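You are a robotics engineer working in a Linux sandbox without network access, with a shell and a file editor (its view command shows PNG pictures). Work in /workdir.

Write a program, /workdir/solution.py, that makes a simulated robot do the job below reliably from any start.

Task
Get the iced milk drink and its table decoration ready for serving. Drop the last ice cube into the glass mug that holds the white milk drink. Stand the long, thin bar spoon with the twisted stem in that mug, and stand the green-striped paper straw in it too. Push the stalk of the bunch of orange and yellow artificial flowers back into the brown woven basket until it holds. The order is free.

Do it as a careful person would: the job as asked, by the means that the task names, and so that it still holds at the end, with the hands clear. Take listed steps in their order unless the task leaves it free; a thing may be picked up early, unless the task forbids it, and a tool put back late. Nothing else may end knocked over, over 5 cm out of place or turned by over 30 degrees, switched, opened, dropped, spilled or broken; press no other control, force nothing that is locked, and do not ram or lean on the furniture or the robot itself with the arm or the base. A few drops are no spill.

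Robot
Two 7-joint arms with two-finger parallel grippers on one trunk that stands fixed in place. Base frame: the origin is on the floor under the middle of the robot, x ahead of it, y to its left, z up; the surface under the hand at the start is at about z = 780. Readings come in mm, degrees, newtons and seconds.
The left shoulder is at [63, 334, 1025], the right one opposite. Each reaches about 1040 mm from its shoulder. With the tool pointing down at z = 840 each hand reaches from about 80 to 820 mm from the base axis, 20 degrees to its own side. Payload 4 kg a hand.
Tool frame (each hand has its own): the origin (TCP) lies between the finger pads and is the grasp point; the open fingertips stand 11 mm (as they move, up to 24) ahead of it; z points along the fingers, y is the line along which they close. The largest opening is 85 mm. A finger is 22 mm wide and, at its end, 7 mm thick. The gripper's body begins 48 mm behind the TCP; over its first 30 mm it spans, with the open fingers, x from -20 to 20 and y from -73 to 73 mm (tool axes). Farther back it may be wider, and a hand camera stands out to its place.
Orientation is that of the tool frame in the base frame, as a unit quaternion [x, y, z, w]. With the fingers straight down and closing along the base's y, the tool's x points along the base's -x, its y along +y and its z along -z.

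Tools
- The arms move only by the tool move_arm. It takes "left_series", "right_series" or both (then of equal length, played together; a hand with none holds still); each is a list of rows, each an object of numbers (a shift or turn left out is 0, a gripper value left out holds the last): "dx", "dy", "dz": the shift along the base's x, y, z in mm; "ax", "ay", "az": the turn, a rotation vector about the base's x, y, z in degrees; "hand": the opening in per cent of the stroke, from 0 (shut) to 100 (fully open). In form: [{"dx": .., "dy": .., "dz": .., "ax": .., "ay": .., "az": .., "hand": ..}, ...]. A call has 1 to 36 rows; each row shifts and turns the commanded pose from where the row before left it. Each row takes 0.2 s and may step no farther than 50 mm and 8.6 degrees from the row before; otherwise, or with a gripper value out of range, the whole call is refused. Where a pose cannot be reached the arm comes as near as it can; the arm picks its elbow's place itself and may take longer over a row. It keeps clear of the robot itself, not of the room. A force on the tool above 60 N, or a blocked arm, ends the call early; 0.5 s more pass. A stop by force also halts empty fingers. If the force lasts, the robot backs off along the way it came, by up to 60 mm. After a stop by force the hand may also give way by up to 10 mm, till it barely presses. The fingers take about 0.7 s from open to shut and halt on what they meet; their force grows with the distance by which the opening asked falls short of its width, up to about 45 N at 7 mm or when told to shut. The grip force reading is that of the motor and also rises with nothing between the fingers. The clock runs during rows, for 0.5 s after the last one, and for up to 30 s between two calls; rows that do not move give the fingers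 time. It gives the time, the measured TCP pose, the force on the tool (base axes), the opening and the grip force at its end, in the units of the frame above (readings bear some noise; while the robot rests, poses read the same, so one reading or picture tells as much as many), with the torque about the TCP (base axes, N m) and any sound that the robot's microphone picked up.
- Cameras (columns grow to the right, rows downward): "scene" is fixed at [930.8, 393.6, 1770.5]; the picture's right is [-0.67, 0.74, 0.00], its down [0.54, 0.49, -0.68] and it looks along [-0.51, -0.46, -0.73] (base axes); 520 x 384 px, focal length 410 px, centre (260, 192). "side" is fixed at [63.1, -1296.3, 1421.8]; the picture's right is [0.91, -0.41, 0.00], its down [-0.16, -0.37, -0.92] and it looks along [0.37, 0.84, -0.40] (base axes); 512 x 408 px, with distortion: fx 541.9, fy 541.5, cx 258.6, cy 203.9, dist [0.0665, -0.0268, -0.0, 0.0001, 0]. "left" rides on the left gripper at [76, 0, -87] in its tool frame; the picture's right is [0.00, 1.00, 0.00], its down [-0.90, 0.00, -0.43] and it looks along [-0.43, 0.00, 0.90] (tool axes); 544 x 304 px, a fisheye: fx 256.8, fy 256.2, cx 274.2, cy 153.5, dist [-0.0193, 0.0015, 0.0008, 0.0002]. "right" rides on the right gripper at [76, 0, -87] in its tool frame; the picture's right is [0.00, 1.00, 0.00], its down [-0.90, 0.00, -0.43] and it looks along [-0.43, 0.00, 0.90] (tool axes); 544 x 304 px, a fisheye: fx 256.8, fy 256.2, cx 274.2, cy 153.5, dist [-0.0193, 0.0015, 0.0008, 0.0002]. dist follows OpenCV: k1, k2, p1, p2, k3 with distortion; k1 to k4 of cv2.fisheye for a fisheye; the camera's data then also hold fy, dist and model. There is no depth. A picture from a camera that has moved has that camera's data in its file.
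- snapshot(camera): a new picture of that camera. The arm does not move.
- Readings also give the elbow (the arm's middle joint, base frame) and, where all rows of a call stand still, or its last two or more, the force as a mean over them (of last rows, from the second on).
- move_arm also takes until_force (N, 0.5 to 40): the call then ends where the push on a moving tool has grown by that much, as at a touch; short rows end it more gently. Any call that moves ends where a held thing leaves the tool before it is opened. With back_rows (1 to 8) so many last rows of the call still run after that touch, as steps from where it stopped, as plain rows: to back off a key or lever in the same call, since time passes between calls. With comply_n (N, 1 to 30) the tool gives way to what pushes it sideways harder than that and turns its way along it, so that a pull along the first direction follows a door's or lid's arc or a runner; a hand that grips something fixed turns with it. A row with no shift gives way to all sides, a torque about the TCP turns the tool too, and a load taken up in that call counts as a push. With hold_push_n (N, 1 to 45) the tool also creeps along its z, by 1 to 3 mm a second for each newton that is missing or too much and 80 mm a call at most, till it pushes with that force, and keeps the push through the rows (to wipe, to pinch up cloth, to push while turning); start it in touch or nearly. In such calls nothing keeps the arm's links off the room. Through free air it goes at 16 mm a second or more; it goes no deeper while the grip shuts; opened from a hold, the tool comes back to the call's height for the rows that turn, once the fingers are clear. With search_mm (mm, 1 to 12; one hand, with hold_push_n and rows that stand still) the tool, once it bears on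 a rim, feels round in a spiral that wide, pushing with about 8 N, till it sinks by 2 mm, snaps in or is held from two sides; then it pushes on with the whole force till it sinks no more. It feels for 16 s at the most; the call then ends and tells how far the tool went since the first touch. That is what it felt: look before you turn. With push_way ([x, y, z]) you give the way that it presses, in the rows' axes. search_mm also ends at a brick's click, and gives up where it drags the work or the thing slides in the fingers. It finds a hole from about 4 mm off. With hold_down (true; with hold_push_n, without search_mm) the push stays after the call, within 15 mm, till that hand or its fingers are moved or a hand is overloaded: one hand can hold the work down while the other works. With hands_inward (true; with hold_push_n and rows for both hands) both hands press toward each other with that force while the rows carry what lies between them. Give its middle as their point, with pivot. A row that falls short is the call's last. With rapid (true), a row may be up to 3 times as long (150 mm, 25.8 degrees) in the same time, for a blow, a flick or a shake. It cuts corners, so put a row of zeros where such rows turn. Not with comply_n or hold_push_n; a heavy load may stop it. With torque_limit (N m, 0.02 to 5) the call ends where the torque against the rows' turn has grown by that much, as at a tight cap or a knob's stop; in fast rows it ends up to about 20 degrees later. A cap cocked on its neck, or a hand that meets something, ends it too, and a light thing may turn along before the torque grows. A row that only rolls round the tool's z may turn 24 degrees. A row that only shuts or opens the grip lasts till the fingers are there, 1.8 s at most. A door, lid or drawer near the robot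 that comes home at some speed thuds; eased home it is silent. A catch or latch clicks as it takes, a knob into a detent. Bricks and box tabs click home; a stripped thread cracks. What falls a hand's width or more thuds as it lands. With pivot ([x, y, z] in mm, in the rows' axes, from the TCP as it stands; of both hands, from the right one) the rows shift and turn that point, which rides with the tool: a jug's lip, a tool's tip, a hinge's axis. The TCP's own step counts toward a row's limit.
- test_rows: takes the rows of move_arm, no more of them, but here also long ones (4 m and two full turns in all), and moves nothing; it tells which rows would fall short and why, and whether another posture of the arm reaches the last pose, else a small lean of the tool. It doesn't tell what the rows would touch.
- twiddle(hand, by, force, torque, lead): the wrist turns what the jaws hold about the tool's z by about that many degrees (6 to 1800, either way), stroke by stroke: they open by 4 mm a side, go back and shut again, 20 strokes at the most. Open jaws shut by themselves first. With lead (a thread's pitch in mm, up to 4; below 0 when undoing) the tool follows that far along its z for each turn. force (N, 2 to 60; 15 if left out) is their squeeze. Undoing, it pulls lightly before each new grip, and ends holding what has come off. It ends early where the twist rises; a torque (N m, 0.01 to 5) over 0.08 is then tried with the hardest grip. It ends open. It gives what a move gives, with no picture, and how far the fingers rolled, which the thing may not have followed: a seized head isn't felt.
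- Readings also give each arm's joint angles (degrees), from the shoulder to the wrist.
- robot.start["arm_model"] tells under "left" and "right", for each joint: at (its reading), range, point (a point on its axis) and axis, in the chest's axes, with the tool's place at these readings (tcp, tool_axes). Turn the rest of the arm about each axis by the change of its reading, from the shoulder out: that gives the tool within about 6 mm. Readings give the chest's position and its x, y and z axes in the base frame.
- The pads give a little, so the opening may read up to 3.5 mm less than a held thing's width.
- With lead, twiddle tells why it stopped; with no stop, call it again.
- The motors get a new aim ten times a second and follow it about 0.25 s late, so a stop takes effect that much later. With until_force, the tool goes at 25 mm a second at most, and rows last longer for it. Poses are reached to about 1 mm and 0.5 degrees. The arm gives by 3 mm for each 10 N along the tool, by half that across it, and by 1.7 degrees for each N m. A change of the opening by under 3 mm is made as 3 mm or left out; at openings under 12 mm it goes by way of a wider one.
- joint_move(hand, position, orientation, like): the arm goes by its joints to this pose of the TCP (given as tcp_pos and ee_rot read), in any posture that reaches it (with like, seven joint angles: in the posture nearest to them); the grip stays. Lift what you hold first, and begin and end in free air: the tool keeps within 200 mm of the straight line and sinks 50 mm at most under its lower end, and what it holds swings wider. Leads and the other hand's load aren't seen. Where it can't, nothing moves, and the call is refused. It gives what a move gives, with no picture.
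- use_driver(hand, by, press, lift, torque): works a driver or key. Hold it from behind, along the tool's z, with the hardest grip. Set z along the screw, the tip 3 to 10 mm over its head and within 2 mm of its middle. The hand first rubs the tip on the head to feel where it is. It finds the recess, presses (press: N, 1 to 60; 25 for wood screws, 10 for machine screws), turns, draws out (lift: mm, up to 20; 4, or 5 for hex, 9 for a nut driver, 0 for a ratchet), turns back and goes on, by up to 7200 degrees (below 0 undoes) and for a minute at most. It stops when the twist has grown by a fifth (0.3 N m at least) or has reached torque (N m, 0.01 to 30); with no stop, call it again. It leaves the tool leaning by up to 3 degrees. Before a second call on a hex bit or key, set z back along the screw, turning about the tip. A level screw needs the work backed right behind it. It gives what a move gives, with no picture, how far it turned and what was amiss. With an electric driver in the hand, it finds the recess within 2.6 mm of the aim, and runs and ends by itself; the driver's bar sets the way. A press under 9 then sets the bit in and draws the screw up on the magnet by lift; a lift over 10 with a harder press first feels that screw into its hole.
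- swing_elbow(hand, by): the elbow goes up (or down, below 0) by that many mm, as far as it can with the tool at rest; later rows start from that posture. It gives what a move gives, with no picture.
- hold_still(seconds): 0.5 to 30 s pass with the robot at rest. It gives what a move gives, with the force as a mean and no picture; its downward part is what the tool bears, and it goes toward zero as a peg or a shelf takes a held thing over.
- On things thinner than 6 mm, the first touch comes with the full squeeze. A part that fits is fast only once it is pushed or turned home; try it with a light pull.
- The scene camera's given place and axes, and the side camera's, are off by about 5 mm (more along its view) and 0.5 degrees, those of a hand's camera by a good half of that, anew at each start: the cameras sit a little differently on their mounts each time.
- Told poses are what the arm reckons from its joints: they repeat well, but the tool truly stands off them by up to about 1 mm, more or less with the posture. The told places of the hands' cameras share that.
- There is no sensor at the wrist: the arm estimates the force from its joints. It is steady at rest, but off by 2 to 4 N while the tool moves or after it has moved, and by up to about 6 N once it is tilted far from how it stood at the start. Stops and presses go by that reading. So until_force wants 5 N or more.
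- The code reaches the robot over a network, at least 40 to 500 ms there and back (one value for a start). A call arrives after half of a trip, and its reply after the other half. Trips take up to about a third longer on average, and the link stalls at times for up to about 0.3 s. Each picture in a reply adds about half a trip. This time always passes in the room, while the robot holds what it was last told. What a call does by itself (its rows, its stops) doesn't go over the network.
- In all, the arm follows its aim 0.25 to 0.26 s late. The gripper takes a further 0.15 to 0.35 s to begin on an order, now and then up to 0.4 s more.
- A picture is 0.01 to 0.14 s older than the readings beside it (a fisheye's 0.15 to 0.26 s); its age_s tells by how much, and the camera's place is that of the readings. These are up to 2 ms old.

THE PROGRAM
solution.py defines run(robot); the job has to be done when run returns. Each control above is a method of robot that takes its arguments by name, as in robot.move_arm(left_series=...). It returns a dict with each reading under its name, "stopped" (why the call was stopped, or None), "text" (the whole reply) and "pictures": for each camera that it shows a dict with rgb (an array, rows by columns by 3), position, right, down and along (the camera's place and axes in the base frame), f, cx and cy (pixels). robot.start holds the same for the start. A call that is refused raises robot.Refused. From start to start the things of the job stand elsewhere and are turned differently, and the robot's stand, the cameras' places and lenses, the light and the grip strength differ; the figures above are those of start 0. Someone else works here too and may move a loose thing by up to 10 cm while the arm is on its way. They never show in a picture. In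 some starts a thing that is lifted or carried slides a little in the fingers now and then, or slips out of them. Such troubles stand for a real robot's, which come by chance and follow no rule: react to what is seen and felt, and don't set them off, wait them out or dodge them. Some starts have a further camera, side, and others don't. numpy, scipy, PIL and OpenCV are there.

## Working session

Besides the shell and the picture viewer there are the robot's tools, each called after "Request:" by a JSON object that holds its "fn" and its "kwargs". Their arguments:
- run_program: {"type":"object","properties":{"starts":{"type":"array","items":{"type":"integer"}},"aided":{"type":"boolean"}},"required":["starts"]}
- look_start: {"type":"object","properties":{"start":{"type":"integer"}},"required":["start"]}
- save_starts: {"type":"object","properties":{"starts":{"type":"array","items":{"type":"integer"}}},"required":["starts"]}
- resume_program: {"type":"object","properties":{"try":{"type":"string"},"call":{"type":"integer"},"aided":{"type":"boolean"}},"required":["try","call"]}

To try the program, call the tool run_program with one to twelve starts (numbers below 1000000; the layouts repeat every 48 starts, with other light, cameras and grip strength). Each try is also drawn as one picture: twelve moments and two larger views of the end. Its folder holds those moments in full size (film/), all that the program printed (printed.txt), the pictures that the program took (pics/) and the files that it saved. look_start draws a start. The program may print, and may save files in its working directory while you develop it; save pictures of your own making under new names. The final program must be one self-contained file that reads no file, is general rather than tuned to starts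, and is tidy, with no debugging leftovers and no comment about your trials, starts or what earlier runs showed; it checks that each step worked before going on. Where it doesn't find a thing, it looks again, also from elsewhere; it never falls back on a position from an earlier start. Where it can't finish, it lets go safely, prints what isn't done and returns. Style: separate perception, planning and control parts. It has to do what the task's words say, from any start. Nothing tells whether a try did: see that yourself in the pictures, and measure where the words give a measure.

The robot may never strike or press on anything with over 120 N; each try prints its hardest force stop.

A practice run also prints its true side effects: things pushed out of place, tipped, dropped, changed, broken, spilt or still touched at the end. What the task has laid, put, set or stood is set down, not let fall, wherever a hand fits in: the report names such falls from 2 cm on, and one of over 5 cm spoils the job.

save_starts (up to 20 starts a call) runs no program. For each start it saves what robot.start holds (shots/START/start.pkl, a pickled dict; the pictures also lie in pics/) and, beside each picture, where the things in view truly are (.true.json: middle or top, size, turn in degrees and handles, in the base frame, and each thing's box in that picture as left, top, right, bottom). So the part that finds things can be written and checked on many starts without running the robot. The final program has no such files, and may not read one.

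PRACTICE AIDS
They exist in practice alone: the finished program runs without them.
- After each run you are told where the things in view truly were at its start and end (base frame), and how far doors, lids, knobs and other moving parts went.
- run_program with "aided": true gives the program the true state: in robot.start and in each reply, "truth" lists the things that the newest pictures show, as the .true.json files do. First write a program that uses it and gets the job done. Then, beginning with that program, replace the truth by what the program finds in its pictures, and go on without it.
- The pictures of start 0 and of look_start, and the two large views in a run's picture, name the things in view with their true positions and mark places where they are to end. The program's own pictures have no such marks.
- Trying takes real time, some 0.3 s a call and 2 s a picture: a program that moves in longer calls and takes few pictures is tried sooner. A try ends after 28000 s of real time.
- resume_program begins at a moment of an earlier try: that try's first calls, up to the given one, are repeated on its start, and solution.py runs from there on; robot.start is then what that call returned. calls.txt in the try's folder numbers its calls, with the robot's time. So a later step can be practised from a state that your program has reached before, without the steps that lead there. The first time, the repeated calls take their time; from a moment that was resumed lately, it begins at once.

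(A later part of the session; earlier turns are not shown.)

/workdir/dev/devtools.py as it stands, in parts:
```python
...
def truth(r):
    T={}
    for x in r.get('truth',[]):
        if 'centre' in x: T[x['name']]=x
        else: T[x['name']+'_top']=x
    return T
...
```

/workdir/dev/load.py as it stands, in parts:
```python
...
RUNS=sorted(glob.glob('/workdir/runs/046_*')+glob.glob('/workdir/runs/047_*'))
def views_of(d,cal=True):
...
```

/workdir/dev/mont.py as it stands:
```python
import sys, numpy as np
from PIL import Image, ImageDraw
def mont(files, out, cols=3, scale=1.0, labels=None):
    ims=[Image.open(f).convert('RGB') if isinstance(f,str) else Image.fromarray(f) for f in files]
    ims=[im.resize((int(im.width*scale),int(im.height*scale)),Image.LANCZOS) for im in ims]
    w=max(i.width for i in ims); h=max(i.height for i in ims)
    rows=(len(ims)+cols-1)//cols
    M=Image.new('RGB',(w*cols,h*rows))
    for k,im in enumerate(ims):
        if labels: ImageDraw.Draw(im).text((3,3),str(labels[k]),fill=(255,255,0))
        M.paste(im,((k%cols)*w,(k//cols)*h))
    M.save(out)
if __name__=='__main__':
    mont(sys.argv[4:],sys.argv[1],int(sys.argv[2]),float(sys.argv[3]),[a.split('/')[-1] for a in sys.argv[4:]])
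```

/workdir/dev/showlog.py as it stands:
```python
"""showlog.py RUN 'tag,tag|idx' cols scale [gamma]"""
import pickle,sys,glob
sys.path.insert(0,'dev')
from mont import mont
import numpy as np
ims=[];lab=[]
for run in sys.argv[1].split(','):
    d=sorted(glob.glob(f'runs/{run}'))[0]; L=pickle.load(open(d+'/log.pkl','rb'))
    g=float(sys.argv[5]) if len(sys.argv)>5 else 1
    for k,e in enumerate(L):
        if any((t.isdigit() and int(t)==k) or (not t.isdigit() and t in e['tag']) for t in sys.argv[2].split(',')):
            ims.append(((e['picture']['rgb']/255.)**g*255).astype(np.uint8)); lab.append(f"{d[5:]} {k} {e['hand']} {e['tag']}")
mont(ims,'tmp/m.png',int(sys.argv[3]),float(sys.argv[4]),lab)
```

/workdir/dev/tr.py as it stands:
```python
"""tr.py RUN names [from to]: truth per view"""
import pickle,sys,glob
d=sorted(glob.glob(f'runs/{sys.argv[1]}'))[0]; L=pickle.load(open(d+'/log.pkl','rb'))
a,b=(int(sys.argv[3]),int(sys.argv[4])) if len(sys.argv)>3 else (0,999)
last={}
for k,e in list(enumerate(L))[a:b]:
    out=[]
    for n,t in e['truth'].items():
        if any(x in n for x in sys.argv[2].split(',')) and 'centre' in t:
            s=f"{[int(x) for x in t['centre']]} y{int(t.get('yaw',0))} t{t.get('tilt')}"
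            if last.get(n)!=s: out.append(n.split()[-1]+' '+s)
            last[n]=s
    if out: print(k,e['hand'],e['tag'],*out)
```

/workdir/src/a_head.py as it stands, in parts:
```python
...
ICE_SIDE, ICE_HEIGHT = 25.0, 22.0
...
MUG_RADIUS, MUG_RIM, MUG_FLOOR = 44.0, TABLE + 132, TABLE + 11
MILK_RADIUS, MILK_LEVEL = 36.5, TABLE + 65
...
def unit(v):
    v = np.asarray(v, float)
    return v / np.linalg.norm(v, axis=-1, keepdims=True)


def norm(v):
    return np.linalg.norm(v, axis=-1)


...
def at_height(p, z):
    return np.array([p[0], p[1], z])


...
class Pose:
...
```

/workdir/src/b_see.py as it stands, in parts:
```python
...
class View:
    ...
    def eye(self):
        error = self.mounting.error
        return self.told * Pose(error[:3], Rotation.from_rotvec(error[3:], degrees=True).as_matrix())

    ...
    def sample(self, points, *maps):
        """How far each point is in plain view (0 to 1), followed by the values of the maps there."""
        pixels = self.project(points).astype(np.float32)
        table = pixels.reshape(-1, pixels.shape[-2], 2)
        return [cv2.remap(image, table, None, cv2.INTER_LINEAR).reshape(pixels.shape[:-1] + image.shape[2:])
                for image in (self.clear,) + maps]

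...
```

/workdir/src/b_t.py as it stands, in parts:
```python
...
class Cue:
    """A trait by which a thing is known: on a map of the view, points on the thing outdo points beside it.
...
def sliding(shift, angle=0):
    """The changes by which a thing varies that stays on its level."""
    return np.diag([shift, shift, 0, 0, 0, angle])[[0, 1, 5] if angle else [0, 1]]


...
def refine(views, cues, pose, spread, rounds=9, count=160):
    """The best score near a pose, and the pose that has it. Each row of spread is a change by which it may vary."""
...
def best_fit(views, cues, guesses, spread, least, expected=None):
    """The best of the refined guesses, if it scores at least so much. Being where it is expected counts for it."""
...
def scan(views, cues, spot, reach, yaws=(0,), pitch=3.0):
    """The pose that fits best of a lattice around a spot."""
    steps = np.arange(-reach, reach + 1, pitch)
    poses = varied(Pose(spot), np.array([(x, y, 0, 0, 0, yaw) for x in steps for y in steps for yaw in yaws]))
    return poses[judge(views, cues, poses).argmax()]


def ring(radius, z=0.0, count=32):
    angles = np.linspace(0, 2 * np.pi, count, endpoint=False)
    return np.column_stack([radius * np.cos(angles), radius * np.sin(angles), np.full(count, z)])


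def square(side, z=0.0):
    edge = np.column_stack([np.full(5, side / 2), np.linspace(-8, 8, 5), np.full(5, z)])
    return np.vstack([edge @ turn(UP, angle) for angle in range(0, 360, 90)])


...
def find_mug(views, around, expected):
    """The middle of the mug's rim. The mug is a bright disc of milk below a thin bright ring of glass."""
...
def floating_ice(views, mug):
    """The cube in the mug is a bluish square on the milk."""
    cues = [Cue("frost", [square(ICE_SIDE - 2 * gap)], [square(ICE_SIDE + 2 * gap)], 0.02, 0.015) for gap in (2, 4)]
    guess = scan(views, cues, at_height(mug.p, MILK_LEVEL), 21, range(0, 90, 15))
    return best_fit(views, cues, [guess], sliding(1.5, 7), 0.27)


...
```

```bash
cd /workdir; for n in 100; do echo == $n; grep -E "FOUND|TROUBLE|short|slid|pressed" runs/049_start$n/trace.txt | cut -c1-170 | head -70; done
```

```text
== 100
    FOUND mug [370.  75. 912.] err [-0.9 -1.4] scores 0.62 0.37 0.26 0.25 0.24 0.14
    FOUND basket [ 867. -132.  842.] err [ 0.3 -2.9] scores 0.37 0.25 0.24 0.11 0.10 0.09
    FOUND ice [ 823. -276.  796.] err [ 0.7 -1.6  0. ] scores 0.50 0.30 0.30 0.24 -0.19 -0.23
    FOUND bunch [491. 283. 847.] err [-0.  -1.2  1.3] scores 0.88
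    NOTFOUND spoon None true [ 443. -215.  784.] scores 0.27 0.27 0.25 0.23 0.21
    FOUND straw [ 449. -341.  783.] err [-0.2 -1.9  0. ] scores 0.50 0.50 -0.06 -0.06 -0.06
    FOUND ice [ 822. -275.  796.] err [ 0.1 -1.4  0. ] scores 0.64 0.64 0.22 0.01 -0.05 -0.18
    FOUND ice [ 822. -276.  796.] err [ 0.1 -2.4  0. ] scores 0.59 0.33 0.28 0.26 0.22 0.01
    FOUND mug [371.  75. 912.] err [ 0.2 -0.7] scores 0.60 0.60 0.29 0.29 0.25 0.25
    FOUND mug [370.  74. 912.] err [-1.2 -1.6] scores 0.67 0.67 0.24 0.23 0.21 0.19
    FOUND bunch [491. 283. 848.] err [ 0.2 -0.8  2. ] scores 0.87
    FOUND bunch [492. 280. 848.] err [ 1.1 -4.3  2.1] scores 0.84
    FOUND bunch [ 491.  283. 1047.] err [ 0.1 -1.1  1.4] scores 0.87
    FOUND bunch [ 859. -141. 1065.] err [-0.5 -1.2  0.5] scores 0.85
    FOUND basket [ 865. -130.  842.] err [-1.7 -0.6] scores 0.70
    FOUND bunch [ 874. -160.  954.] err [-0.4 -1.3  0.7] scores 0.86
    FOUND basket [ 864. -131.  842.] err [-2.8 -1.5] scores 0.71
    short -0.2 [1.5, -0.3, -0.8]
    FOUND bunch [ 863. -148.  936.] err [-0.7 -1.4  0.2] scores 0.87
    FOUND bunch [ 863. -150.  941.] err [-1.5 -1.6  5.8] scores 0.88
    FOUND bunch [ 864. -149.  940.] err [-2.6  0.6  6.2] scores 0.83
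    pressed to 40.9 False -2.6
    FOUND bunch [ 857. -139.  904.] err [-1.2  1.3  1.8] scores 0.81
    FOUND bunch [ 855. -138.  914.] err [-3.8  2.8 11.5] scores 0.86
    FOUND bunch [ 855. -139.  912.] err [-3.5  2.1 10.4] scores 0.85
    slid to 14.5
    pressed to 14.5 False 1.0
    FOUND bunch [ 851. -141.  905.] err [-0.8  1.3  2.5] scores 0.82
    FOUND bunch [ 850. -140.  915.] err [-4.1  2.1 12.6] scores 0.86
[337.6] rows right 4 p [796.4, -94.5, 1070.2] q [31, 62, 42, 8, -15, 91, -44] F [-1.6, 0.0, 1.2] w 44.0 0.1 right hand out of reach, approached as far as the arm can: row
    FOUND bunch [ 850. -139.  915.] err [-3.6  3.2 13. ] scores 0.84
[350.5] rows right 5 p [793.6, -95.3, 1083.5] q [28, 63, 40, 2, -15, 94, -45] F [-0.4, 0.8, 0.5] w 44.8 0.0 right hand out of reach, approached as far as the arm can: row
    FOUND bunch [ 850. -139.  917.] err [-5.2  3.9 15.8] scores 0.83
    FOUND bunch [ 851. -140.  915.] err [-4.2  3.8 13.9] scores 0.81
    FOUND bunch [ 849. -139.  917.] err [-5.4  3.8 15.5] scores 0.83
    FOUND bunch [ 849. -140.  915.] err [-5.1  3.3 13.3] scores 0.84
    TROUBLE the fingers stand at 0 mm and do not hold the bunch
    FOUND bunch [ 849. -141.  905.] err [-1.6 -0.2  2.2] scores 0.82
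    FOUND bunch [ 850. -141.  907.] err [-1.7  0.9  5.1] scores 0.86
    FOUND bunch [ 850. -141.  908.] err [-1.7  0.9  5.8] scores 0.85
    FOUND bunch [ 862. -143.  909.] err [-3.2  2.5  7.8] scores 0.83
    FOUND bunch [ 863. -143.  908.] err [-2.3  2.4  6.8] scores 0.82
    FOUND bunch [ 869. -140.  910.] err [-3.5  2.3  8.2] scores 0.84
    FOUND bunch [ 870. -140.  910.] err [-2.1  3.3  8.6] scores 0.84
    slid to 9.6
    pressed to 4.5 False 0.9
    FOUND bunch [ 868. -144.  902.] err [-0.3  2.6  1.7] scores 0.79
    FOUND bunch [ 868. -146.  906.] err [-1.5  1.7  6.8] scores 0.86
    FOUND bunch [ 869. -146.  906.] err [-1.5  1.8  7.2] scores 0.84
    FOUND bunch [ 869. -147.  906.] err [-2.8  2.7  7.2] scores 0.83
    FOUND bunch [ 870. -147.  905.] err [-2.3  2.7  6.4] scores 0.82
    FOUND bunch [ 869. -147.  906.] err [-3.8  3.   7.6] scores 0.82
    FOUND bunch [ 870. -147.  905.] err [-2.6  3.1  6.8] scores 0.81
    TROUBLE the fingers stand at 0 mm and do not hold the bunch
    FOUND bunch [ 869. -145.  903.] err [-1.2  2.6  2.5] scores 0.80
    FOUND bunch [ 869. -147.  906.] err [-2.9  2.   6.8] scores 0.84
    FOUND bunch [ 870. -147.  906.] err [-2.   2.3  6.6] scores 0.83
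    FOUND bunch [ 870. -146.  905.] err [-3.3  3.   6.3] scores 0.83
    FOUND bunch [ 871. -146.  906.] err [-2.1  4.3  7.7] scores 0.80
    FOUND bunch [ 869. -147.  907.] err [-3.3  3.   8.3] scores 0.82
    FOUND bunch [ 870. -146.  906.] err [-2.   3.3  7.1] scores 0.81
    TROUBLE the fingers stand at 0 mm and do not hold the bunch
    FOUND bunch [ 869. -144.  903.] err [-2.2  2.5  2.4] scores 0.80
    FOUND bunch [ 869. -146.  906.] err [-3.   1.   6.5] scores 0.85
    FOUND bunch [ 870. -147.  906.] err [-3.2  1.7  6.9] scores 0.82
    FOUND bunch [ 869. -147.  906.] err [-3.8  3.   6.9] scores 0.83
    FOUND bunch [ 870. -147.  906.] err [-2.9  2.9  7. ] scores 0.81
    FOUND bunch [ 870. -145.  904.] err [-3.5  4.   6. ] scores 0.81
    FOUND bunch [ 871. -146.  905.] err [-2.2  3.4  6.6] scores 0.81
    TROUBLE the fingers stand at 0 mm and do not hold the bunch
```

```bash
cd /workdir && grep -n "handover" runs/049_start100/trace.txt | head; awk '/handover/{f=1} f{print; n++} n>60{exit}' runs/049_start100/trace.txt | cut -c1-260
```

```text
127:    view 22 left handover
    view 22 left handover
    FOUND bunch [ 863. -148.  936.] err [-0.7 -1.4  0.2] scores 0.87
[230.7] rows right 1 p [330.2, -499.2, 1149.3] q [-16, 0, 16, 87, 0, 93, 122] F [0.4, -0.1, 0.6] w 43.7 0.1
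    ranked right 150 [(103, 81), (103, 81), (104, 83), (104, 83)]
[233.9] hop right p [622.6, -391.2, 1131.4] q [-10, 27, 12, 60, -24, 85, 96] F [-0.5, 1.7, -0.9] w 43.7 0.2
[236.3] hop right p [818.5, -193.1, 1080.4] q [-3, 54, 9, 32, -49, 78, 70] F [-0.2, 1.4, -2.1] w 43.7 0.1
    view 23 right hover bunch
    FOUND bunch [ 863. -150.  941.] err [-1.5 -1.6  5.8] scores 0.88
[240.0] rows right 4 p [840.5, -174.3, 1031.6] q [-3, 63, 8, 21, -50, 80, 64] F [1.5, 0.2, -2.0] w 43.7 0.0
    view 24 right near bunch
    FOUND bunch [ 864. -149.  940.] err [-2.6  0.6  6.2] scores 0.83
[242.8] rows right 1 p [843.5, -180.2, 1030.5] q [-5, 67, 6, 14, -52, 84, 61] F [1.8, 1.9, -1.0] w 43.7 0.0
[245.5] rows right 10 {'until_force': 12} p [857.4, -144.6, 997.7] q [-2, 71, 6, 11, -52, 81, 60] F [-0.2, 0.1, -2.4] w 43.7 0.1
    view 25 right at bunch
[248.9] rows right 1 p [856.4, -144.8, 997.8] q [-2, 71, 6, 12, -52, 81, 60] F [-2.5, 2.6, -0.7] w 18.5 37.4
    view 26 right shut crown
[251.8] rows left 1 p [855.5, -119.1, 882.5] q [1, 82, -59, 55, 7, 1, 58] F [-0.1, -1.4, 0.5] w 21.6 0.1
[254.4] rows left 10 p [771.7, -18.3, 930.0] q [-17, 72, -63, 85, 2, -9, 63] F [2.7, -1.3, -2.3] w 21.6 0.1
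    view 27 left backed
[257.3] rows right 8 p [848.1, -134.8, 996.7] q [2, 63, 9, 29, -52, 72, 69] F [0.5, 0.2, -2.6] w 0.0 27.7 stopped in row 4 (right hand): the held thing left the tool; the commanded pose is now the measured one
    pressed to 40.9 False -2.6
[258.2] rows right 1 p [848.3, -134.6, 997.2] q [2, 63, 9, 29, -52, 72, 69] F [0.2, 0.6, -2.5] w 0.0 28.1
[259.5] rows right 1 p [848.4, -134.3, 998.2] q [2, 63, 9, 29, -52, 72, 69] F [0.2, 0.8, -2.8] w 12.0 0.0
[262.1] rows right 6 p [830.0, -173.3, 1039.1] q [-2, 58, 9, 31, -52, 76, 70] F [1.1, 1.0, -1.8] w 12.0 0.1
[264.4] rows right 8 p [828.2, -173.7, 1117.5] q [-4, 65, 9, 1, -51, 91, 52] F [0.4, 2.0, -3.2] w 12.0 0.1
[267.1] rows left 10 p [771.7, -18.7, 1070.2] q [-15, 55, -59, 80, -6, 3, 54] F [-0.2, 0.1, -0.9] w 21.6 0.1
    ranked left 4 [(0, 22), (0, 22), (0, 23), (0, 23)]
[269.4] hop left p [733.3, 116.2, 1030.8] q [-20, 42, -45, 82, -4, 26, 48] F [0.4, -0.2, -0.3] w 21.6 0.0
[271.5] hop left p [654.3, 290.4, 1034.3] q [-25, 28, -31, 84, -2, 48, 43] F [0.8, -0.8, 0.9] w 21.6 0.0
[273.5] hop left p [514.2, 437.7, 1082.9] q [-28, 14, -15, 85, -2, 70, 38] F [1.2, -1.1, 1.3] w 21.6 0.1
[275.7] hop left p [329.5, 499.9, 1150.2] q [-37, 1, -5, 87, 0, 93, 32] F [0.9, -0.9, 0.6] w 21.6 0.0
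[277.5] rows right 1 p [828.3, -172.5, 1118.2] q [-4, 65, 9, 1, -51, 91, 52] F [-0.3, 1.5, -2.0] w 85.1 0.0
    ranked right 96 [(75, 10), (75, 13), (49, 18), (49, 18)]
[281.0] hop right p [826.7, -239.5, 1079.3] q [-3, 50, 12, 38, -47, 73, 7] F [0.6, 1.7, -0.4] w 85.1 0.0
    view 28 right inspect
    ranked right 84 [(49, 15), (49, 15), (61, 16), (73, 16)]
[285.0] hop right p [801.0, -157.9, 1025.9] q [19, 49, 20, 41, -18, 66, 7] F [-0.9, 0.7, -0.6] w 85.1 0.1
[287.3] hop right p [782.7, -73.7, 1080.8] q [42, 48, 30, 45, 10, 61, 8] F [-2.0, 1.9, 1.0] w 85.1 0.0
    view 29 right inspect
    FOUND bunch [ 857. -139.  904.] err [-1.2  1.3  1.8] scores 0.81
[291.2] rows right 1 p [783.0, -73.6, 1079.5] q [42, 48, 30, 45, 10, 61, 8] F [-1.9, 1.9, 0.2] w 44.5 0.0
    ranked right 150 [(67, 46), (63, 46), (63, 49), (103, 49)]
[295.0] hop right p [794.7, -92.9, 1060.1] q [37, 54, 35, 31, -4, 73, -45] F [-1.0, -0.2, -0.5] w 44.5 0.1
    view 30 right hover bunch
    FOUND bunch [ 855. -138.  914.] err [-3.8  2.8 11.5] scores 0.86
[298.3] rows right 4 p [816.9, -103.8, 1014.9] q [33, 59, 33, 27, -6, 73, -44] F [-1.2, 0.9, 0.2] w 44.5 0.1
    view 31 right near bunch
    FOUND bunch [ 855. -139.  912.] err [-3.5  2.1 10.4] scores 0.85
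[301.0] rows right 1 p [819.9, -107.8, 1013.3] q [31, 60, 32, 25, -7, 74, -43] F [-0.7, -0.2, 0.2] w 44.5 0.0
[303.8] rows right 11 {'until_force': 12} p [844.5, -117.9, 970.2] q [28, 64, 31, 22, -8, 72, -44] F [0.1, 0.9, 0.8] w 44.5 0.1
    view 32 right at bunch
[306.9] rows right 1 p [844.2, -117.5, 970.8] q [28, 65, 31, 22, -8, 73, -44] F [0.5, 0.2, 0.6] w 19.3 37.6
    view 33 right shut crown
[310.0] rows right 5 p [830.4, -100.0, 971.0] q [38, 62, 39, 36, -5, 62, -47] F [-0.2, 0.6, 4.1] w 19.3 38.6
[311.5] rows right 5 {'until_force': 8} p [830.9, -100.7, 971.0] q [38, 62, 39, 36, -5, 62, -47] F [-0.2, -0.1, 1.0] w 19.3 37.6 stopped in row 4 (right hand): the force on the tool changed by as much as was asked; the commanded pose now lies on the row's line
    slid to 14.5
    pressed to 14.5 False 1.0
[312.4] rows right 1 p [830.9, -101.6, 971.3] q [37, 62, 39, 34, -5, 64, -47] F [-0.1, 0.9, 0.3] w 19.3 38.3
[313.7] rows right 1 p [830.9, -101.5, 971.2] q [37, 62, 39, 34, -5, 64, -47] F [-0.3, 0.9, -0.4] w 31.6 0.0
[315.8] rows right 7 p [796.9, -83.6, 1019.1] q [41, 57, 40, 37, -3, 67, -48] F [-0.1, -0.5, -0.6] w 31.6 0.0
[318.2] rows right 8 p [797.5, -84.0, 1098.2] q [34, 59, 38, 13, -4, 86, -45] F [0.6, 0.1, 1.7] w 31.6 0.1
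```

```bash
cd /workdir && for n in 101 102 103; do echo == $n; grep -E "FOUND|TROUBLE|short|slid|pressed" runs/049_start$n/trace.txt | cut -c1-130 | head -48; done
```

```text
== 101
    FOUND mug [405. -19. 912.] err [ 0.9 -1.1] scores 0.67 0.34 0.26 0.25 0.25 0.22
    FOUND basket [ 598. -242.  842.] err [ 0.8 -0.5] scores 0.55 0.27 0.14 0.10 0.08 0.05
    FOUND ice [ 773. -374.  796.] err [ 0.8 -0.3  0. ] scores 0.57 0.29 0.21 -0.17 -0.25 -0.42
    FOUND bunch [442. 182. 846.] err [ 1.  -1.7  0.5] scores 0.82
    FOUND spoon [ 361. -499.  783.] err [ 0.7 -1.9 -1. ] scores 0.55 0.40 0.28 0.26 0.24
    FOUND straw [ 302. -191.  783.] err [ 0.6 -0.2  0. ] scores 0.36 0.36 0.01 0.01 -0.01
    FOUND ice [ 773. -375.  796.] err [ 1.4 -0.7  0. ] scores 0.62 0.62 -0.06 -0.08 -0.11 -0.24
    FOUND ice [ 774. -375.  796.] err [ 2.  -0.6  0. ] scores 0.64 0.64 0.24 0.07 -0.03 -0.08
    FOUND mug [405. -18. 912.] err [0.8 0.4] scores 0.57 0.57 0.28 0.27 0.27 0.26
    FOUND mug [404. -18. 912.] err [-0.  -0.5] scores 0.59 0.59 0.19 0.19 0.19 0.18
    NOTFOUND ice None true [397. -25. 835.] scores 0.29 0.12 0.09 -0.26 -0.27 -0.37
    NOTFOUND ice None true [397. -25. 835.] scores 0.30 0.25 0.18 0.08 -0.04 -0.40
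    NOTFOUND ice None true [397. -25. 835.] scores 0.37 0.34 0.33 0.24 0.17 -0.47
    NOTFOUND ice None true [397. -25. 835.] scores 0.26 0.22 0.22 0.20 0.20 0.20
    NOTFOUND ice None true [397. -25. 835.] scores 0.31 0.29 0.25 0.21 -0.30 -0.41
    NOTFOUND ice None true [397. -25. 835.] scores 0.26 0.25 0.19 0.18 -0.02 -0.06
    NOTFOUND ice None true [397. -25. 835.] scores -0.03 -0.11 -0.22 -0.25 -0.27 -0.38
    NOTFOUND ice None true [397. -25. 835.] scores 0.34 0.20 0.13 0.11 0.07 -0.34
    NOTFOUND ice None true [397. -25. 835.] scores 0.28 0.24 0.23 0.21 0.19 -0.43
    NOTFOUND ice None true [397. -25. 835.] scores -0.28 -0.30 -0.30 -0.36 -0.40 -0.45
    NOTFOUND ice None true [397. -25. 835.] scores 0.29 0.25 0.22 0.20 0.20 0.19
    NOTFOUND ice None true [397. -25. 835.] scores -0.24 -0.27 -0.32 -0.32 -0.36 -0.38
    NOTFOUND ice None true [397. -25. 835.] scores -0.18 -0.23 -0.24 -0.28 -0.34 -0.36
    NOTFOUND ice None true [397. -25. 835.] scores 0.34 0.22 0.13 -0.24 -0.31 -0.34
    NOTFOUND ice None true [397. -25. 835.] scores 0.07 0.02 -0.10 -0.21 -0.32 -0.35
    NOTFOUND ice None true [397. -25. 835.] scores 0.34 0.19 0.13 -0.07 -0.22 -0.27
    NOTFOUND ice None true [397. -25. 835.] scores 0.33 0.29 0.25 0.23 0.16 -0.03
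    NOTFOUND ice None true [397. -25. 835.] scores 0.26 0.22 0.21 -0.02 -0.03 -0.26
    NOTFOUND ice None true [397. -25. 835.] scores 0.26 0.26 0.23 0.22 0.17 0.16
    NOTFOUND ice None true [397. -25. 835.] scores 0.17 -0.12 -0.17 -0.23 -0.25 -0.28
    NOTFOUND ice None true [397. -25. 835.] scores 0.20 0.18 0.16 0.13 0.11 0.08
    NOTFOUND ice None true [397. -25. 835.] scores 0.26 0.24 0.13 -0.18 -0.36 -0.39
    NOTFOUND ice None true [397. -25. 835.] scores 0.31 0.29 0.12 0.12 0.11 -0.26
    NOTFOUND ice None true [397. -25. 835.] scores 0.33 0.27 0.25 0.16 0.15 0.06
    NOTFOUND ice None true [397. -25. 835.] scores 0.33 0.21 0.17 0.16 0.15 -0.14
    FOUND bunch [443. 183. 847.] err [ 1.5 -1.4  0.8] scores 0.86
    FOUND bunch [446. 179. 849.] err [ 3.5 -5.8  3.5] scores 0.82
    FOUND bunch [ 442.  181. 1045.] err [-0.7 -2.1 -0.4] scores 0.82
    FOUND bunch [ 589. -250. 1064.] err [ 2.5 -5.2 -0.1] scores 0.75
    FOUND basket [ 597. -242.  842.] err [ 0.2 -1.5] scores 0.72
    FOUND bunch [ 600. -275.  956.] err [ 2.7 -5.5  1.8] scores 0.77
    FOUND basket [ 596. -241.  842.] err [-1.3 -0.4] scores 0.70
    short 9.5 [-1.1, 1.4, 10.5]
    FOUND bunch [ 598. -275.  954.] err [ 2.5 -5.8  1.1] scores 0.80
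    NOTFOUND basket None true [ 599. -245.  826.] scores 0.35
    short 9.5 [0.5, 1.2, 11.5]
    FOUND bunch [ 598. -274.  954.] err [ 2.5 -5.8  1.3] scores 0.79
    NOTFOUND basket None true [ 602. -250.  826.] scores 0.33
== 102
    FOUND mug [400.  49. 912.] err [-0.1 -0.8] scores 0.61 0.35 0.28 0.24 0.24 0.16
    FOUND basket [ 866. -104.  842.] err [ 0.6 -1.6] scores 0.37 0.25 0.22 0.13 0.09 0.05
    FOUND ice [ 822. -274.  796.] err [-0.1 -0.1  0. ] scores 0.50 0.34 0.30 0.24 -0.25 -0.28
    FOUND bunch [492. 284. 846.] err [ 0.9 -0.6  0.8] scores 0.88
    FOUND spoon [ 381. -380.  783.] err [-0.2 -1.  -1. ] scores 0.55 0.38 0.26 0.26 0.26
    FOUND straw [ 496. -139.  783.] err [-0.1  0.6  0. ] scores 0.44 0.44 -0.04 -0.04 -0.05
    FOUND ice [ 822. -274.  796.] err [ 0.2 -0.4  0. ] scores 0.63 0.63 0.09 0.01 -0.15 -0.17
    FOUND ice [ 823. -275.  796.] err [ 1.2 -1.2  0. ] scores 0.57 0.57 0.35 0.17 0.16 0.01
    FOUND mug [400.  50. 912.] err [0.1 0.5] scores 0.57 0.57 0.33 0.32 0.26 0.25
    FOUND mug [400.  49. 912.] err [ 0.1 -1.2] scores 0.68 0.68 0.22 0.21 0.19 0.19
    FOUND bunch [492. 284. 847.] err [ 1.  -0.1  1.3] scores 0.88
    FOUND bunch [495. 280. 847.] err [ 2.8 -4.2  1.5] scores 0.84
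    NOTFOUND bunch None true [460. 289. 998.] scores 0.44
    NOTFOUND bunch None true [ 876. -131. 1009.] scores 0.43
    NOTFOUND basket None true [ 865. -102.  826.] scores 0.42
    FOUND basket [ 864. -102.  842.] err [-0.8 -0.2] scores 0.61 0.61 0.04 0.02
    NOTFOUND bunch None true [ 892. -152.  896.] scores 0.40
    NOTFOUND basket None true [ 865. -102.  826.] scores 0.44
    short 4.7 [1.0, -0.4, 5.9]
    NOTFOUND bunch None true [ 892. -152.  899.] scores 0.43
    NOTFOUND basket None true [ 865. -102.  826.] scores 0.53
    short 4.2 [1.5, -3.0, 2.7]
    NOTFOUND bunch None true [ 893. -152.  900.] scores 0.43
    NOTFOUND basket None true [ 865. -102.  826.] scores 0.52
    short 3.7 [0.9, -2.8, 2.4]
    NOTFOUND bunch None true [ 893. -152.  900.] scores 0.44
    NOTFOUND basket None true [ 865. -102.  826.] scores 0.50
    short 3.6 [2.1, -2.7, 3.5]
    NOTFOUND bunch None true [ 893. -151.  900.] scores 0.44
    NOTFOUND basket None true [ 865. -102.  826.] scores 0.49
    short 3.4 [-0.2, -3.3, 1.5]
    NOTFOUND bunch None true [ 890. -141.  886.] scores 0.44
    NOTFOUND bunch None true [ 891. -141.  885.] scores 0.34
    NOTFOUND bunch None true [ 891. -141.  885.] scores 0.39
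    NOTFOUND bunch None true [ 891. -141.  885.] scores 0.36
    TROUBLE the bunch is not seen where it was
    NOTFOUND bunch None true [ 876. -132. 1008.] scores 0.43
    NOTFOUND bunch None true [ 874. -130. 1009.] scores 0.43
    NOTFOUND basket None true [ 865. -101.  826.] scores 0.43
    FOUND basket [ 864. -101.  842.] err [-1.1 -0.1] scores 0.60 0.60 0.04 0.02
    NOTFOUND bunch None true [ 892. -151.  893.] scores 0.40
    NOTFOUND basket None true [ 865. -101.  826.] scores 0.45
    short 4.2 [0.7, -2.5, 2.4]
    NOTFOUND bunch None true [ 892. -150.  900.] scores 0.43
    NOTFOUND basket None true [ 865. -101.  826.] scores 0.50
    short 3.8 [2.4, -2.1, 1.4]
    NOTFOUND bunch None true [ 892. -150.  900.] scores 0.44
    NOTFOUND basket None true [ 865. -101.  826.] scores 0.49
== 103
    FOUND mug [350.  33. 912.] err [ 0.4 -1.2] scores 0.64 0.28 0.25 0.21 0.20 0.19
    FOUND basket [ 583. -221.  842.] err [0.8 0. ] scores 0.55 0.25 0.12 0.12 0.10 0.04
    FOUND ice [ 773. -324.  796.] err [ 0.7 -0.   0. ] scores 0.55 0.28 0.23 0.21 -0.24 -0.28
    FOUND bunch [442. 233. 847.] err [ 0.7 -1.1  1.1] scores 0.86
    FOUND spoon [ 307. -357.  783.] err [-0.1  1.2 -1. ] scores 0.53 0.33 0.27 0.26 0.23
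    FOUND straw [ 364. -150.  783.] err [-0.2 -0.   0. ] scores 0.34 0.34 -0.06 -0.06 -0.10
    FOUND ice [ 772. -325.  796.] err [ 0.5 -1.1  0. ] scores 0.62 0.62 -0.16 -0.21 -0.34 -0.34
    FOUND ice [ 773. -325.  796.] err [ 1.  -0.8  0. ] scores 0.63 0.63 -0.05 -0.09 -0.14 -0.29
    FOUND mug [350.  34. 912.] err [ 0.2 -0.1] scores 0.60 0.60 0.32 0.31 0.31 0.25
    FOUND mug [350.  33. 912.] err [ 0.2 -1.4] scores 0.64 0.64 0.20 0.20 0.19 0.19
    NOTFOUND ice None true [343.  26. 835.] scores 0.18 0.09 -0.06 -0.06 -0.13 -0.31
    NOTFOUND ice None true [343.  26. 835.] scores 0.32 0.26 0.23 0.19 0.09 -0.01
    NOTFOUND ice None true [343.  26. 835.] scores 0.33 0.23 0.05 0.04 -0.06 -0.32
    NOTFOUND ice None true [343.  26. 835.] scores 0.30 0.15 0.12 -0.36 -0.38 -0.50
    NOTFOUND ice None true [343.  26. 835.] scores 0.24 0.21 0.20 0.07 -0.02 -0.50
    NOTFOUND ice None true [343.  26. 835.] scores 0.24 -0.00 -0.03 -0.43 -0.50 -0.50
    NOTFOUND ice None true [343.  26. 835.] scores -0.16 -0.27 -0.32 -0.39 -0.42 -0.53
    NOTFOUND ice None true [343.  26. 835.] scores 0.29 0.28 0.09 0.07 -0.20 -0.33
    NOTFOUND ice None true [343.  26. 835.] scores 0.16 -0.46 -0.47 -0.47 -0.47 -0.50
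    NOTFOUND ice None true [343.  26. 835.] scores 0.30 0.24 0.22 0.21 0.20 0.10
    NOTFOUND ice None true [343.  26. 835.] scores 0.23 0.22 0.19 0.15 -0.13 -0.46
    NOTFOUND ice None true [343.  26. 835.] scores 0.27 -0.25 -0.32 -0.32 -0.33 -0.41
    NOTFOUND ice None true [343.  26. 835.] scores 0.23 0.01 -0.09 -0.15 -0.21 -0.25
    NOTFOUND ice None true [343.  26. 835.] scores -0.26 -0.28 -0.29 -0.29 -0.30 -0.38
    NOTFOUND ice None true [343.  26. 835.] scores 0.35 0.24 0.23 0.23 0.22 -0.10
    NOTFOUND ice None true [343.  26. 835.] scores 0.33 0.22 0.12 -0.32 -0.33 -0.40
    NOTFOUND ice None true [343.  26. 835.] scores -0.27 -0.29 -0.38 -0.38 -0.41 -0.41
    NOTFOUND ice None true [343.  26. 835.] scores 0.31 0.26 0.24 0.23 0.22 -0.10
    NOTFOUND ice None true [343.  26. 835.] scores 0.31 0.28 0.22 0.14 0.08 0.07
    NOTFOUND ice None true [343.  26. 835.] scores 0.26 0.26 0.21 0.18 0.17 0.15
    NOTFOUND ice None true [343.  26. 835.] scores 0.22 0.14 0.14 0.06 -0.29 -0.34
    NOTFOUND ice None true [343.  26. 835.] scores -0.03 -0.08 -0.22 -0.29 -0.42 -0.43
    NOTFOUND ice None true [343.  26. 835.] scores 0.19 0.13 0.12 0.08 -0.14 -0.30
    NOTFOUND ice None true [343.  26. 835.] scores 0.35 0.22 0.22 0.19 0.05 0.03
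    NOTFOUND ice None true [343.  26. 835.] scores 0.30 0.27 0.17 0.12 0.06 0.03
    FOUND bunch [442. 234. 847.] err [ 0.8 -0.4  1. ] scores 0.88
    FOUND bunch [443. 234. 851.] err [ 0.9 -2.2  3.4] scores 0.80
    FOUND bunch [ 442.  233. 1047.] err [ 1.  -1.5  1.1] scores 0.83
    FOUND bunch [ 574. -229. 1063.] err [ 0.6 -1.6  0.6] scores 0.79
    FOUND basket [ 582. -221.  842.] err [-0.5 -0.5] scores 0.71
    FOUND bunch [ 584. -255.  955.] err [ 0.8 -2.1  0.4] scores 0.79
    FOUND basket [ 581. -222.  842.] err [-1.  -0.7] scores 0.70
    short 7.8 [-0.7, 5.5, 8.3]
    FOUND bunch [ 583. -255.  955.] err [ 1.  -2.3  1.3] scores 0.83
    FOUND basket [ 579. -220.  842.] err [-0.7 -0.9] scores 0.68
    short -0.0 [-0.6, 3.7, 2.2]
    FOUND bunch [ 575. -239.  935.] err [ 1.4 -2.2  1.6] scores 0.80
    FOUND bunch [ 574. -238.  938.] err [-0.1  2.2  5.1] scores 0.88
```

```bash
cd /workdir && for n in 100 101 102 103; do grep -E "view (1[0-5]) " runs/049_start$n/trace.txt | tr '\n' ' '; echo; done; python dev/showlog.py 049_start100,049_start101,049_start102,049_start103 13,14 2 1.0
```

```text
    view 10 right at ice     view 11 right hover mug     view 12 right release ice     view 13 left inspect     view 14 left inspect     view 15 left hover bunch 
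    view 10 right at ice     view 11 right hover mug     view 12 right release ice     view 13 right inspect     view 14 right inspect     view 15 right inspect 
    view 10 right at ice     view 11 right hover mug     view 12 right release ice     view 13 left inspect     view 14 left inspect     view 15 left hover bunch 
    view 10 right at ice     view 11 right hover mug     view 12 right release ice     view 13 left inspect     view 14 left inspect     view 15 left inspect 
```

View /workdir/tmp/m.png

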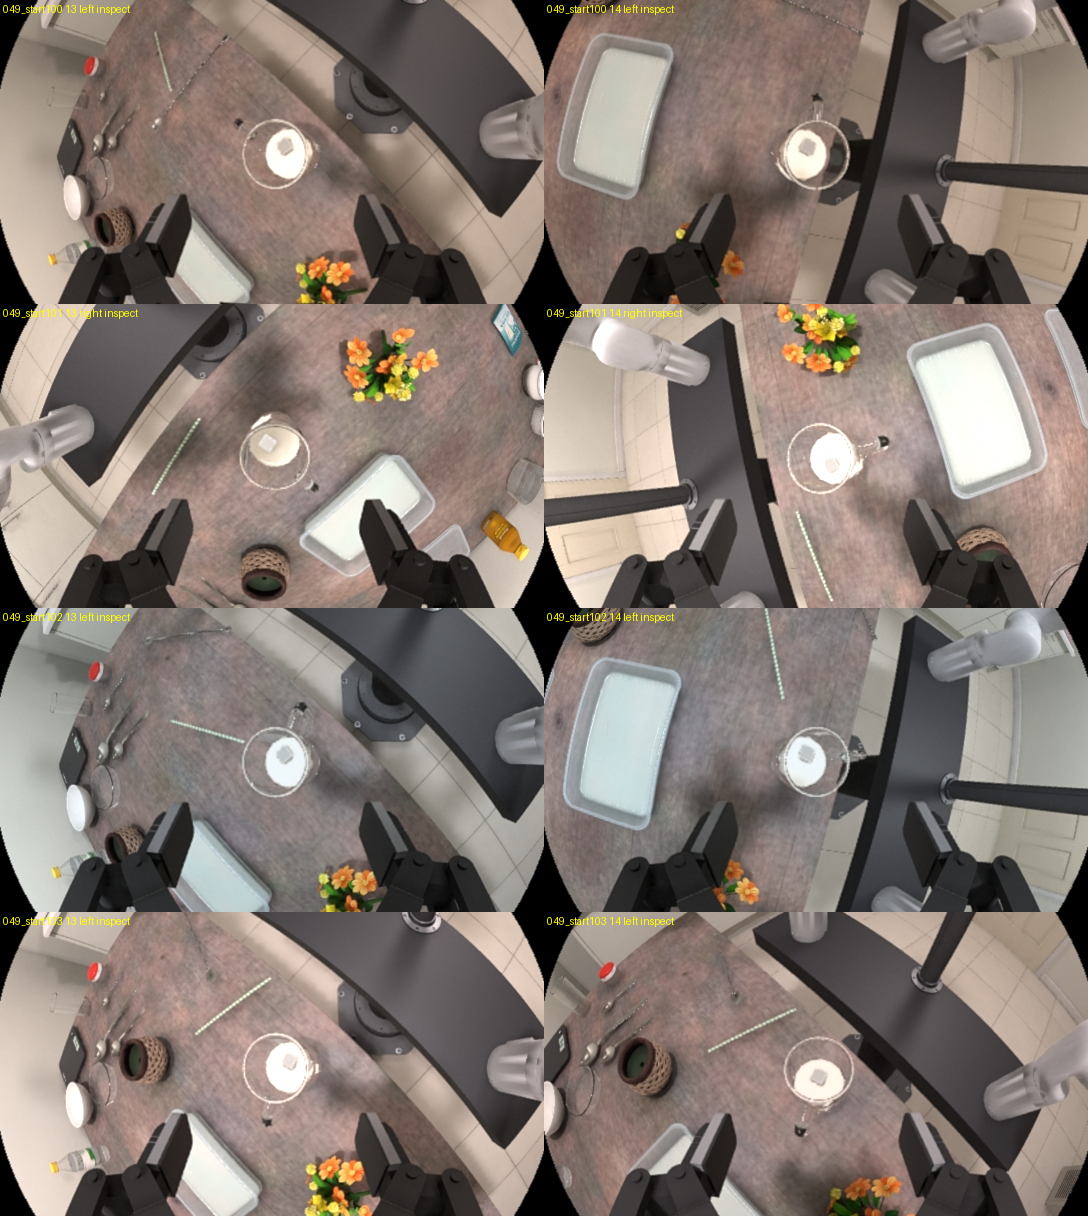

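```bash
cd /workdir && cat > tmp/t.py <<'E'
exec(open('/workdir/dev/load.py').read())
for d in sorted(glob.glob('/workdir/runs/049_*')):
    V=views_of(d)
    mug=find_mug(V[13:15],None,None)
    out=[]
    for vs in ([V[13]],[V[14]],V[13:15],[V[11]]):
        floating_ice(vs,mug); s,p=best_fit.fits[0]; t=vs[0].truth.get('ice cube',{}).get('centre')
        out.append(f"{s:.2f} {np.round(p.p[:2])} true {t and t[:2]}")
    print(d[-3:],*out,sep=' | ')
E
python tmp/t.py
```

```text
100 | 0.12 [366.  61.] true [367.0, 62.0] | 0.51 [367.  62.] true [367.0, 62.0] | 0.31 [367.  62.] true [367.0, 62.0] | -0.13 [367.  84.] true [371.0, 74.0]
101 | 0.37 [397. -25.] true [397.0, -25.0] | 0.09 [422. -25.] true [397.0, -25.0] | -0.04 [396. -23.] true [397.0, -25.0] | -0.10 [386. -31.] true [404.0, -20.0]
102 | 0.49 [397.  37.] true [396.0, 36.0] | 0.48 [397.  36.] true [396.0, 36.0] | 0.53 [397.  37.] true [396.0, 36.0] | -0.16 [398.  59.] true [400.0, 49.0]
103 | 0.03 [342.  48.] true [343.0, 26.0] | 0.55 [344.  27.] true [343.0, 26.0] | 0.08 [345.  26.] true [343.0, 26.0] | -0.13 [332.  47.] true [350.0, 33.0]
```

```bash
cd /workdir && cat > tmp/t.py <<'E'
exec(open('/workdir/dev/load.py').read())
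def fl(views,mug,m,scale,margin):
    cues = [Cue(m, [square(ICE_SIDE - 2 * gap)], [square(ICE_SIDE + 2 * gap)], scale, margin) for gap in (2, 4)]
    guess = scan(views, cues, at_height(mug.p, MILK_LEVEL), 21, range(0, 90, 15))
    return refine(views,cues,guess,sliding(1.5,7))[0]
ims=[]
for d in RUNS+sorted(glob.glob('/workdir/runs/049_*')):
    V=views_of(d)
    n=0
    for v in V:
        t=v.truth.get('glass mug_top'); c=v.truth.get('ice cube',{}).get('centre')
        if not t or v.tag in('release ice',) : continue
        mug=Pose(at_height(t['top'],MUG_RIM))
        e=v.eye.p-mug.p
        if norm(e)>400 or unit(e)[2]<0.85: continue
        if v.sample(at_height(mug.p,MILK_LEVEL)+ring(20))[0].mean()<0.9: continue
        inside=c is not None and norm(np.array(c[:2])-mug.p[:2])<40 and c[2]<850
        s=[fl([v],mug,*a) for a in (('frost',.02,.015),('dark',.05,.04),('blue',.02,.015))]
        print(d[-12:],v.k,v.tag,'IN ' if inside else 'out',round(norm(e)),np.round(s,2))
        n+=1
        if n>5: break
E
python tmp/t.py 2>&1 | sort -k4 | awk '{print}' | cut -c1-90
```

```text
049_start101 15 inspect IN  236 [0.05 0.49 0.3 ]
049_start102 99 inspect IN  237 [0.53 0.51 0.23]
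049_start103 15 inspect IN  239 [0.55 0.64 0.13]
049_start103 16 inspect IN  240 [0.48 0.3  0.4 ]
049_start102 107 inspect IN  241 [0.56 0.5  0.18]
049_start101 14 inspect IN  329 [0.09 0.01 0.23]
049_start101 13 inspect IN  329 [0.37 0.16 0.59]
049_start102 14 inspect IN  330 [0.48 0.57 0.07]
049_start102 13 inspect IN  330 [0.49 0.58 0.09]
049_start103 13 inspect IN  332 [0.03 0.35 0.27]
049_start103 14 inspect IN  333 [0.55 0.6  0.01]
049_start100 13 inspect IN  334 [0.17 0.62 0.27]
049_start100 14 inspect IN  334 [0.51 0.63 0.18]
/046_start13 34 up bunch IN  253 [0.6  0.49 0.47]
047_start109 22 up bunch IN  259 [0.53 0.62 0.47]
047_start100 15 check ice IN  227 [0.58 0.28 0.58]
047_start107 17 check ice IN  231 [0.41 0.16 0.25]
047_start103 15 check ice IN  231 [0.53 0.2  0.54]
047_start102 15 check ice IN  233 [0.51 0.23 0.61]
047_start108 17 check ice IN  234 [0.39 0.09 0.64]
047_start101 17 check ice IN  235 [0.48 0.18 0.63]
047_start110 15 check ice IN  235 [0.56 0.14 0.62]
/046_start13 27 check ice IN  238 [0.46 0.15 0.66]
047_start109 15 check ice IN  238 [0.47 0.02 0.65]
047_start105 15 check ice IN  238 [0.5  0.19 0.63]
s/046_start2 15 check ice IN  239 [0.5  0.31 0.67]
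047_start104 15 check ice IN  241 [ 0.4  -0.03  0.66]
047_start111 15 check ice IN  241 [0.52 0.08 0.69]
047_start106 15 check ice IN  243 [0.5  0.09 0.62]
047_start100 13 hover mug out 190 [0.09 0.3  0.2 ]
047_start107 15 hover mug out 194 [-0.04  0.    0.25]
049_start100 11 hover mug out 195 [-0.12  0.05  0.07]
047_start103 13 hover mug out 195 [0.23 0.18 0.49]
047_start102 13 hover mug out 196 [-0.02  0.2   0.19]
047_start108 15 hover mug out 197 [-0.    0.04 -0.12]
047_start110 13 hover mug out 198 [ 0.04  0.11 -0.03]
047_start101 15 hover mug out 198 [0.05 0.01 0.44]
049_start103 11 hover mug out 199 [-0.13 -0.04  0.06]
049_start102 11 hover mug out 200 [-0.17 -0.07  0.11]
/046_start13 25 hover mug out 201 [-0.06 -0.03 -0.03]
047_start105 13 hover mug out 201 [0.06 0.13 0.  ]
047_start109 13 hover mug out 202 [ 0.18 -0.07  0.17]
049_start101 11 hover mug out 202 [-0.1   0.03  0.11]
s/046_start2 13 hover mug out 202 [0.04 0.09 0.3 ]
047_start111 13 hover mug out 204 [0.11 0.05 0.06]
047_start104 13 hover mug out 205 [-0.02  0.06 -0.12]
047_start106 13 hover mug out 207 [-0.13 -0.06 -0.06]
/046_start13 2 survey out 323 [-0.02 -0.02  0.04]
047_start107 2 survey out 324 [-0.14  0.03  0.1 ]
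047_start111 2 survey out 324 [-0.14 -0.13  0.04]
047_start110 2 survey out 328 [-0.16 -0.13 -0.22]
047_start105 2 survey out 330 [-0.19 -0.16 -0.02]
047_start109 2 survey out 331 [-0.09 -0.07  0.  ]
047_start100 2 survey out 337 [-0.06 -0.07  0.12]
049_start100 2 survey out 338 [-0.06  0.04  0.13]
047_start102 2 survey out 338 [-0.18  0.14  0.04]
049_start102 2 survey out 339 [ 0.02 -0.1   0.07]
047_start106 6 survey out 340 [-0.05 -0.03  0.01]
047_start108 2 survey out 345 [-0.06 -0.1  -0.  ]
049_start101 6 survey out 348 [ 0.07 -0.21  0.14]
047_start101 6 survey out 348 [ 0.08 -0.18  0.17]
047_start103 2 survey out 350 [-0.07 -0.18  0.13]
049_start103 2 survey out 351 [0.01 0.03 0.15]
s/046_start2 2 survey out 359 [ 0.02 -0.05  0.22]
049_start101 2 survey out 361 [ 0.04 -0.18  0.13]
047_start101 2 survey out 361 [ 0.07 -0.24  0.14]
047_start104 6 survey out 362 [-0.   -0.05  0.08]
s/046_start2 6 survey out 377 [0.   0.05 0.21]
047_start110 60 check spoon IN  311 [0.57 0.51 0.44]
047_start108 58 check spoon IN  313 [0.58 0.58 0.34]
047_start101 58 check spoon IN  315 [0.04 0.31 0.57]
047_start109 66 check spoon IN  315 [0.54 0.49 0.45]
047_start111 56 check spoon IN  316 [0.4  0.48 0.36]
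/046_start13 66 check spoon IN  317 [0.49 0.36 0.39]
047_start104 56 check spoon IN  318 [0.45 0.49 0.32]
049_start100 99 watch spoon IN  367 [0.26 0.07 0.46]
049_start100 100 mouth spoon IN  367 [0.27 0.25 0.48]
047_start107 69 check straw IN  274 [0.01 0.02 0.14]
047_start108 48 check straw IN  278 [0.6  0.59 0.19]
047_start110 50 check straw IN  278 [0.61 0.61 0.37]
047_start101 48 check straw IN  280 [0.13 0.27 0.43]
047_start109 56 check straw IN  281 [0.57 0.61 0.24]
047_start111 46 check straw IN  282 [0.63 0.63 0.25]
047_start104 46 check straw IN  284 [0.24 0.38 0.39]
```

```bash
cd /workdir && grep -n "view .* left \(hover bunch\|near\|at b\|held\|hover hole\|slit\|entered\)" runs/049_start101/trace.txt | head -12; grep -n "view .* left \(hover bunch\|near\|at b\|held\|hover hole\|slit\|entered\)" runs/049_start102/trace.txt | head -9; awk '/view 17 left at bunch/{f=1} f{print; n++} n>12{exit}' runs/049_start102/trace.txt | cut -c1-250; python dev/tr.py 049_start102 flower 15 24; python dev/tr.py 049_start101 flower 60 76
```

```text
351:    view 60 left hover bunch
354:    view 61 left near bunch
358:    view 62 left at bunch
361:    view 63 left held bunch
366:    view 64 left hover hole
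371:    view 65 left slit 15
378:    view 66 left entered
381:    view 67 left slit 15
388:    view 68 left entered
391:    view 69 left slit 15
398:    view 70 left entered
401:    view 71 left slit 15
96:    view 15 left hover bunch
99:    view 16 left near bunch
103:    view 17 left at bunch
106:    view 18 left held bunch
112:    view 19 left hover hole
137:    view 22 left slit 15
144:    view 23 left entered
147:    view 24 left slit 15
154:    view 25 left entered
    view 17 left at bunch
[188.1] rows left 1 p [481.1, 338.0, 819.4] q [-36, 62, -35, 77, 0, 80, 80] F [1.2, 0.3, -0.7] w 8.7 43.0
[192.1] rows left 17 p [480.9, 338.4, 1021.1] q [-37, 47, -39, 66, -7, 103, 73] F [2.8, 0.6, -2.0] w 8.7 42.9
    view 18 left held bunch
    NOTFOUND bunch None true [460. 289. 998.] scores 0.44
    ranked left 17 [(4, 17), (4, 18), (4, 18), (4, 32)]
[196.2] hop left p [620.3, 187.6, 988.1] q [-25, 51, -46, 64, -5, 75, 60] F [1.0, 0.5, -2.3] w 8.7 43.1
[198.4] hop left p [718.5, 12.7, 1022.7] q [-13, 56, -53, 62, -3, 48, 48] F [1.2, -0.3, -2.5] w 8.7 42.0
[200.9] hop left p [845.8, -80.6, 1013.2] q [2, 62, -45, 57, -1, 12, 44] F [1.2, -2.5, -2.3] w 8.7 42.5
    view 19 left hover hole
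    NOTFOUND bunch None true [ 876. -131. 1009.] scores 0.43
    NOTFOUND basket None true [ 865. -102.  826.] scores 0.42
    ranked left 4 [(0, 23), (0, 24), (0, 24), (0, 24)]
15 left hover bunch basket [865, -102, 826] y176 t0 bunch [478, 304, 836] y-138 t55
18 left held bunch bunch [460, 289, 998] y-169 t90
19 left hover hole bunch [876, -131, 1009] y-21 t57
20 right inspect bunch [350, 489, 1096] y152 t122
22 left slit 15 bunch [892, -152, 896] y-19 t61
23 left entered basket [866, -104, 828] y176 t3 bunch [890, -147, 881] y-23 t56
60 left hover bunch basket [597, -241, 826] y-39 t0 bunch [428, 204, 836] y-138 t55
63 left held bunch bunch [429, 203, 1036] y-138 t55
64 left hover hole bunch [580, -239, 1040] y-97 t11
65 left slit 15 bunch [590, -264, 930] y-98 t14
66 left entered basket [600, -246, 826] y-39 t0 bunch [587, -257, 915] y-97 t16
67 left slit 15 basket [599, -245, 826] y-39 t0 bunch [588, -262, 929] y-98 t16
68 left entered basket [602, -250, 826] y-39 t0 bunch [587, -257, 915] y-97 t16
69 left slit 15 bunch [588, -262, 929] y-98 t16
70 left entered basket [605, -255, 826] y-39 t0 bunch [589, -256, 915] y-97 t16
71 left slit 15 basket [605, -254, 826] y-39 t0 bunch [587, -262, 928] y-97 t17
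72 left entered basket [608, -259, 826] y-39 t0 bunch [584, -257, 915] y-97 t16
73 left slit 15 bunch [587, -261, 929] y-97 t17
74 left entered basket [609, -261, 826] y-39 t0 bunch [591, -254, 915] y-97 t17
75 left slit 15 bunch [588, -261, 928] y-97 t18
```

```bash
cd /workdir && python - <<'E'
import pickle,sys
sys.path.insert(0,'dev')
from mont import mont
ims=[];lab=[]
for n,ks in ((101,(62,63,64,65,66)),(102,(17,18,19)),(100,(18,20))):
    L=pickle.load(open(f'runs/049_start{n}/log.pkl','rb'))
    for k in ks: ims.append(L[k]['picture']['rgb']); lab.append(f"{n} {k} {L[k]['tag']}")
mont(ims,'tmp/m.png',2,1.0,lab)
E
```

```text
(no output)
```

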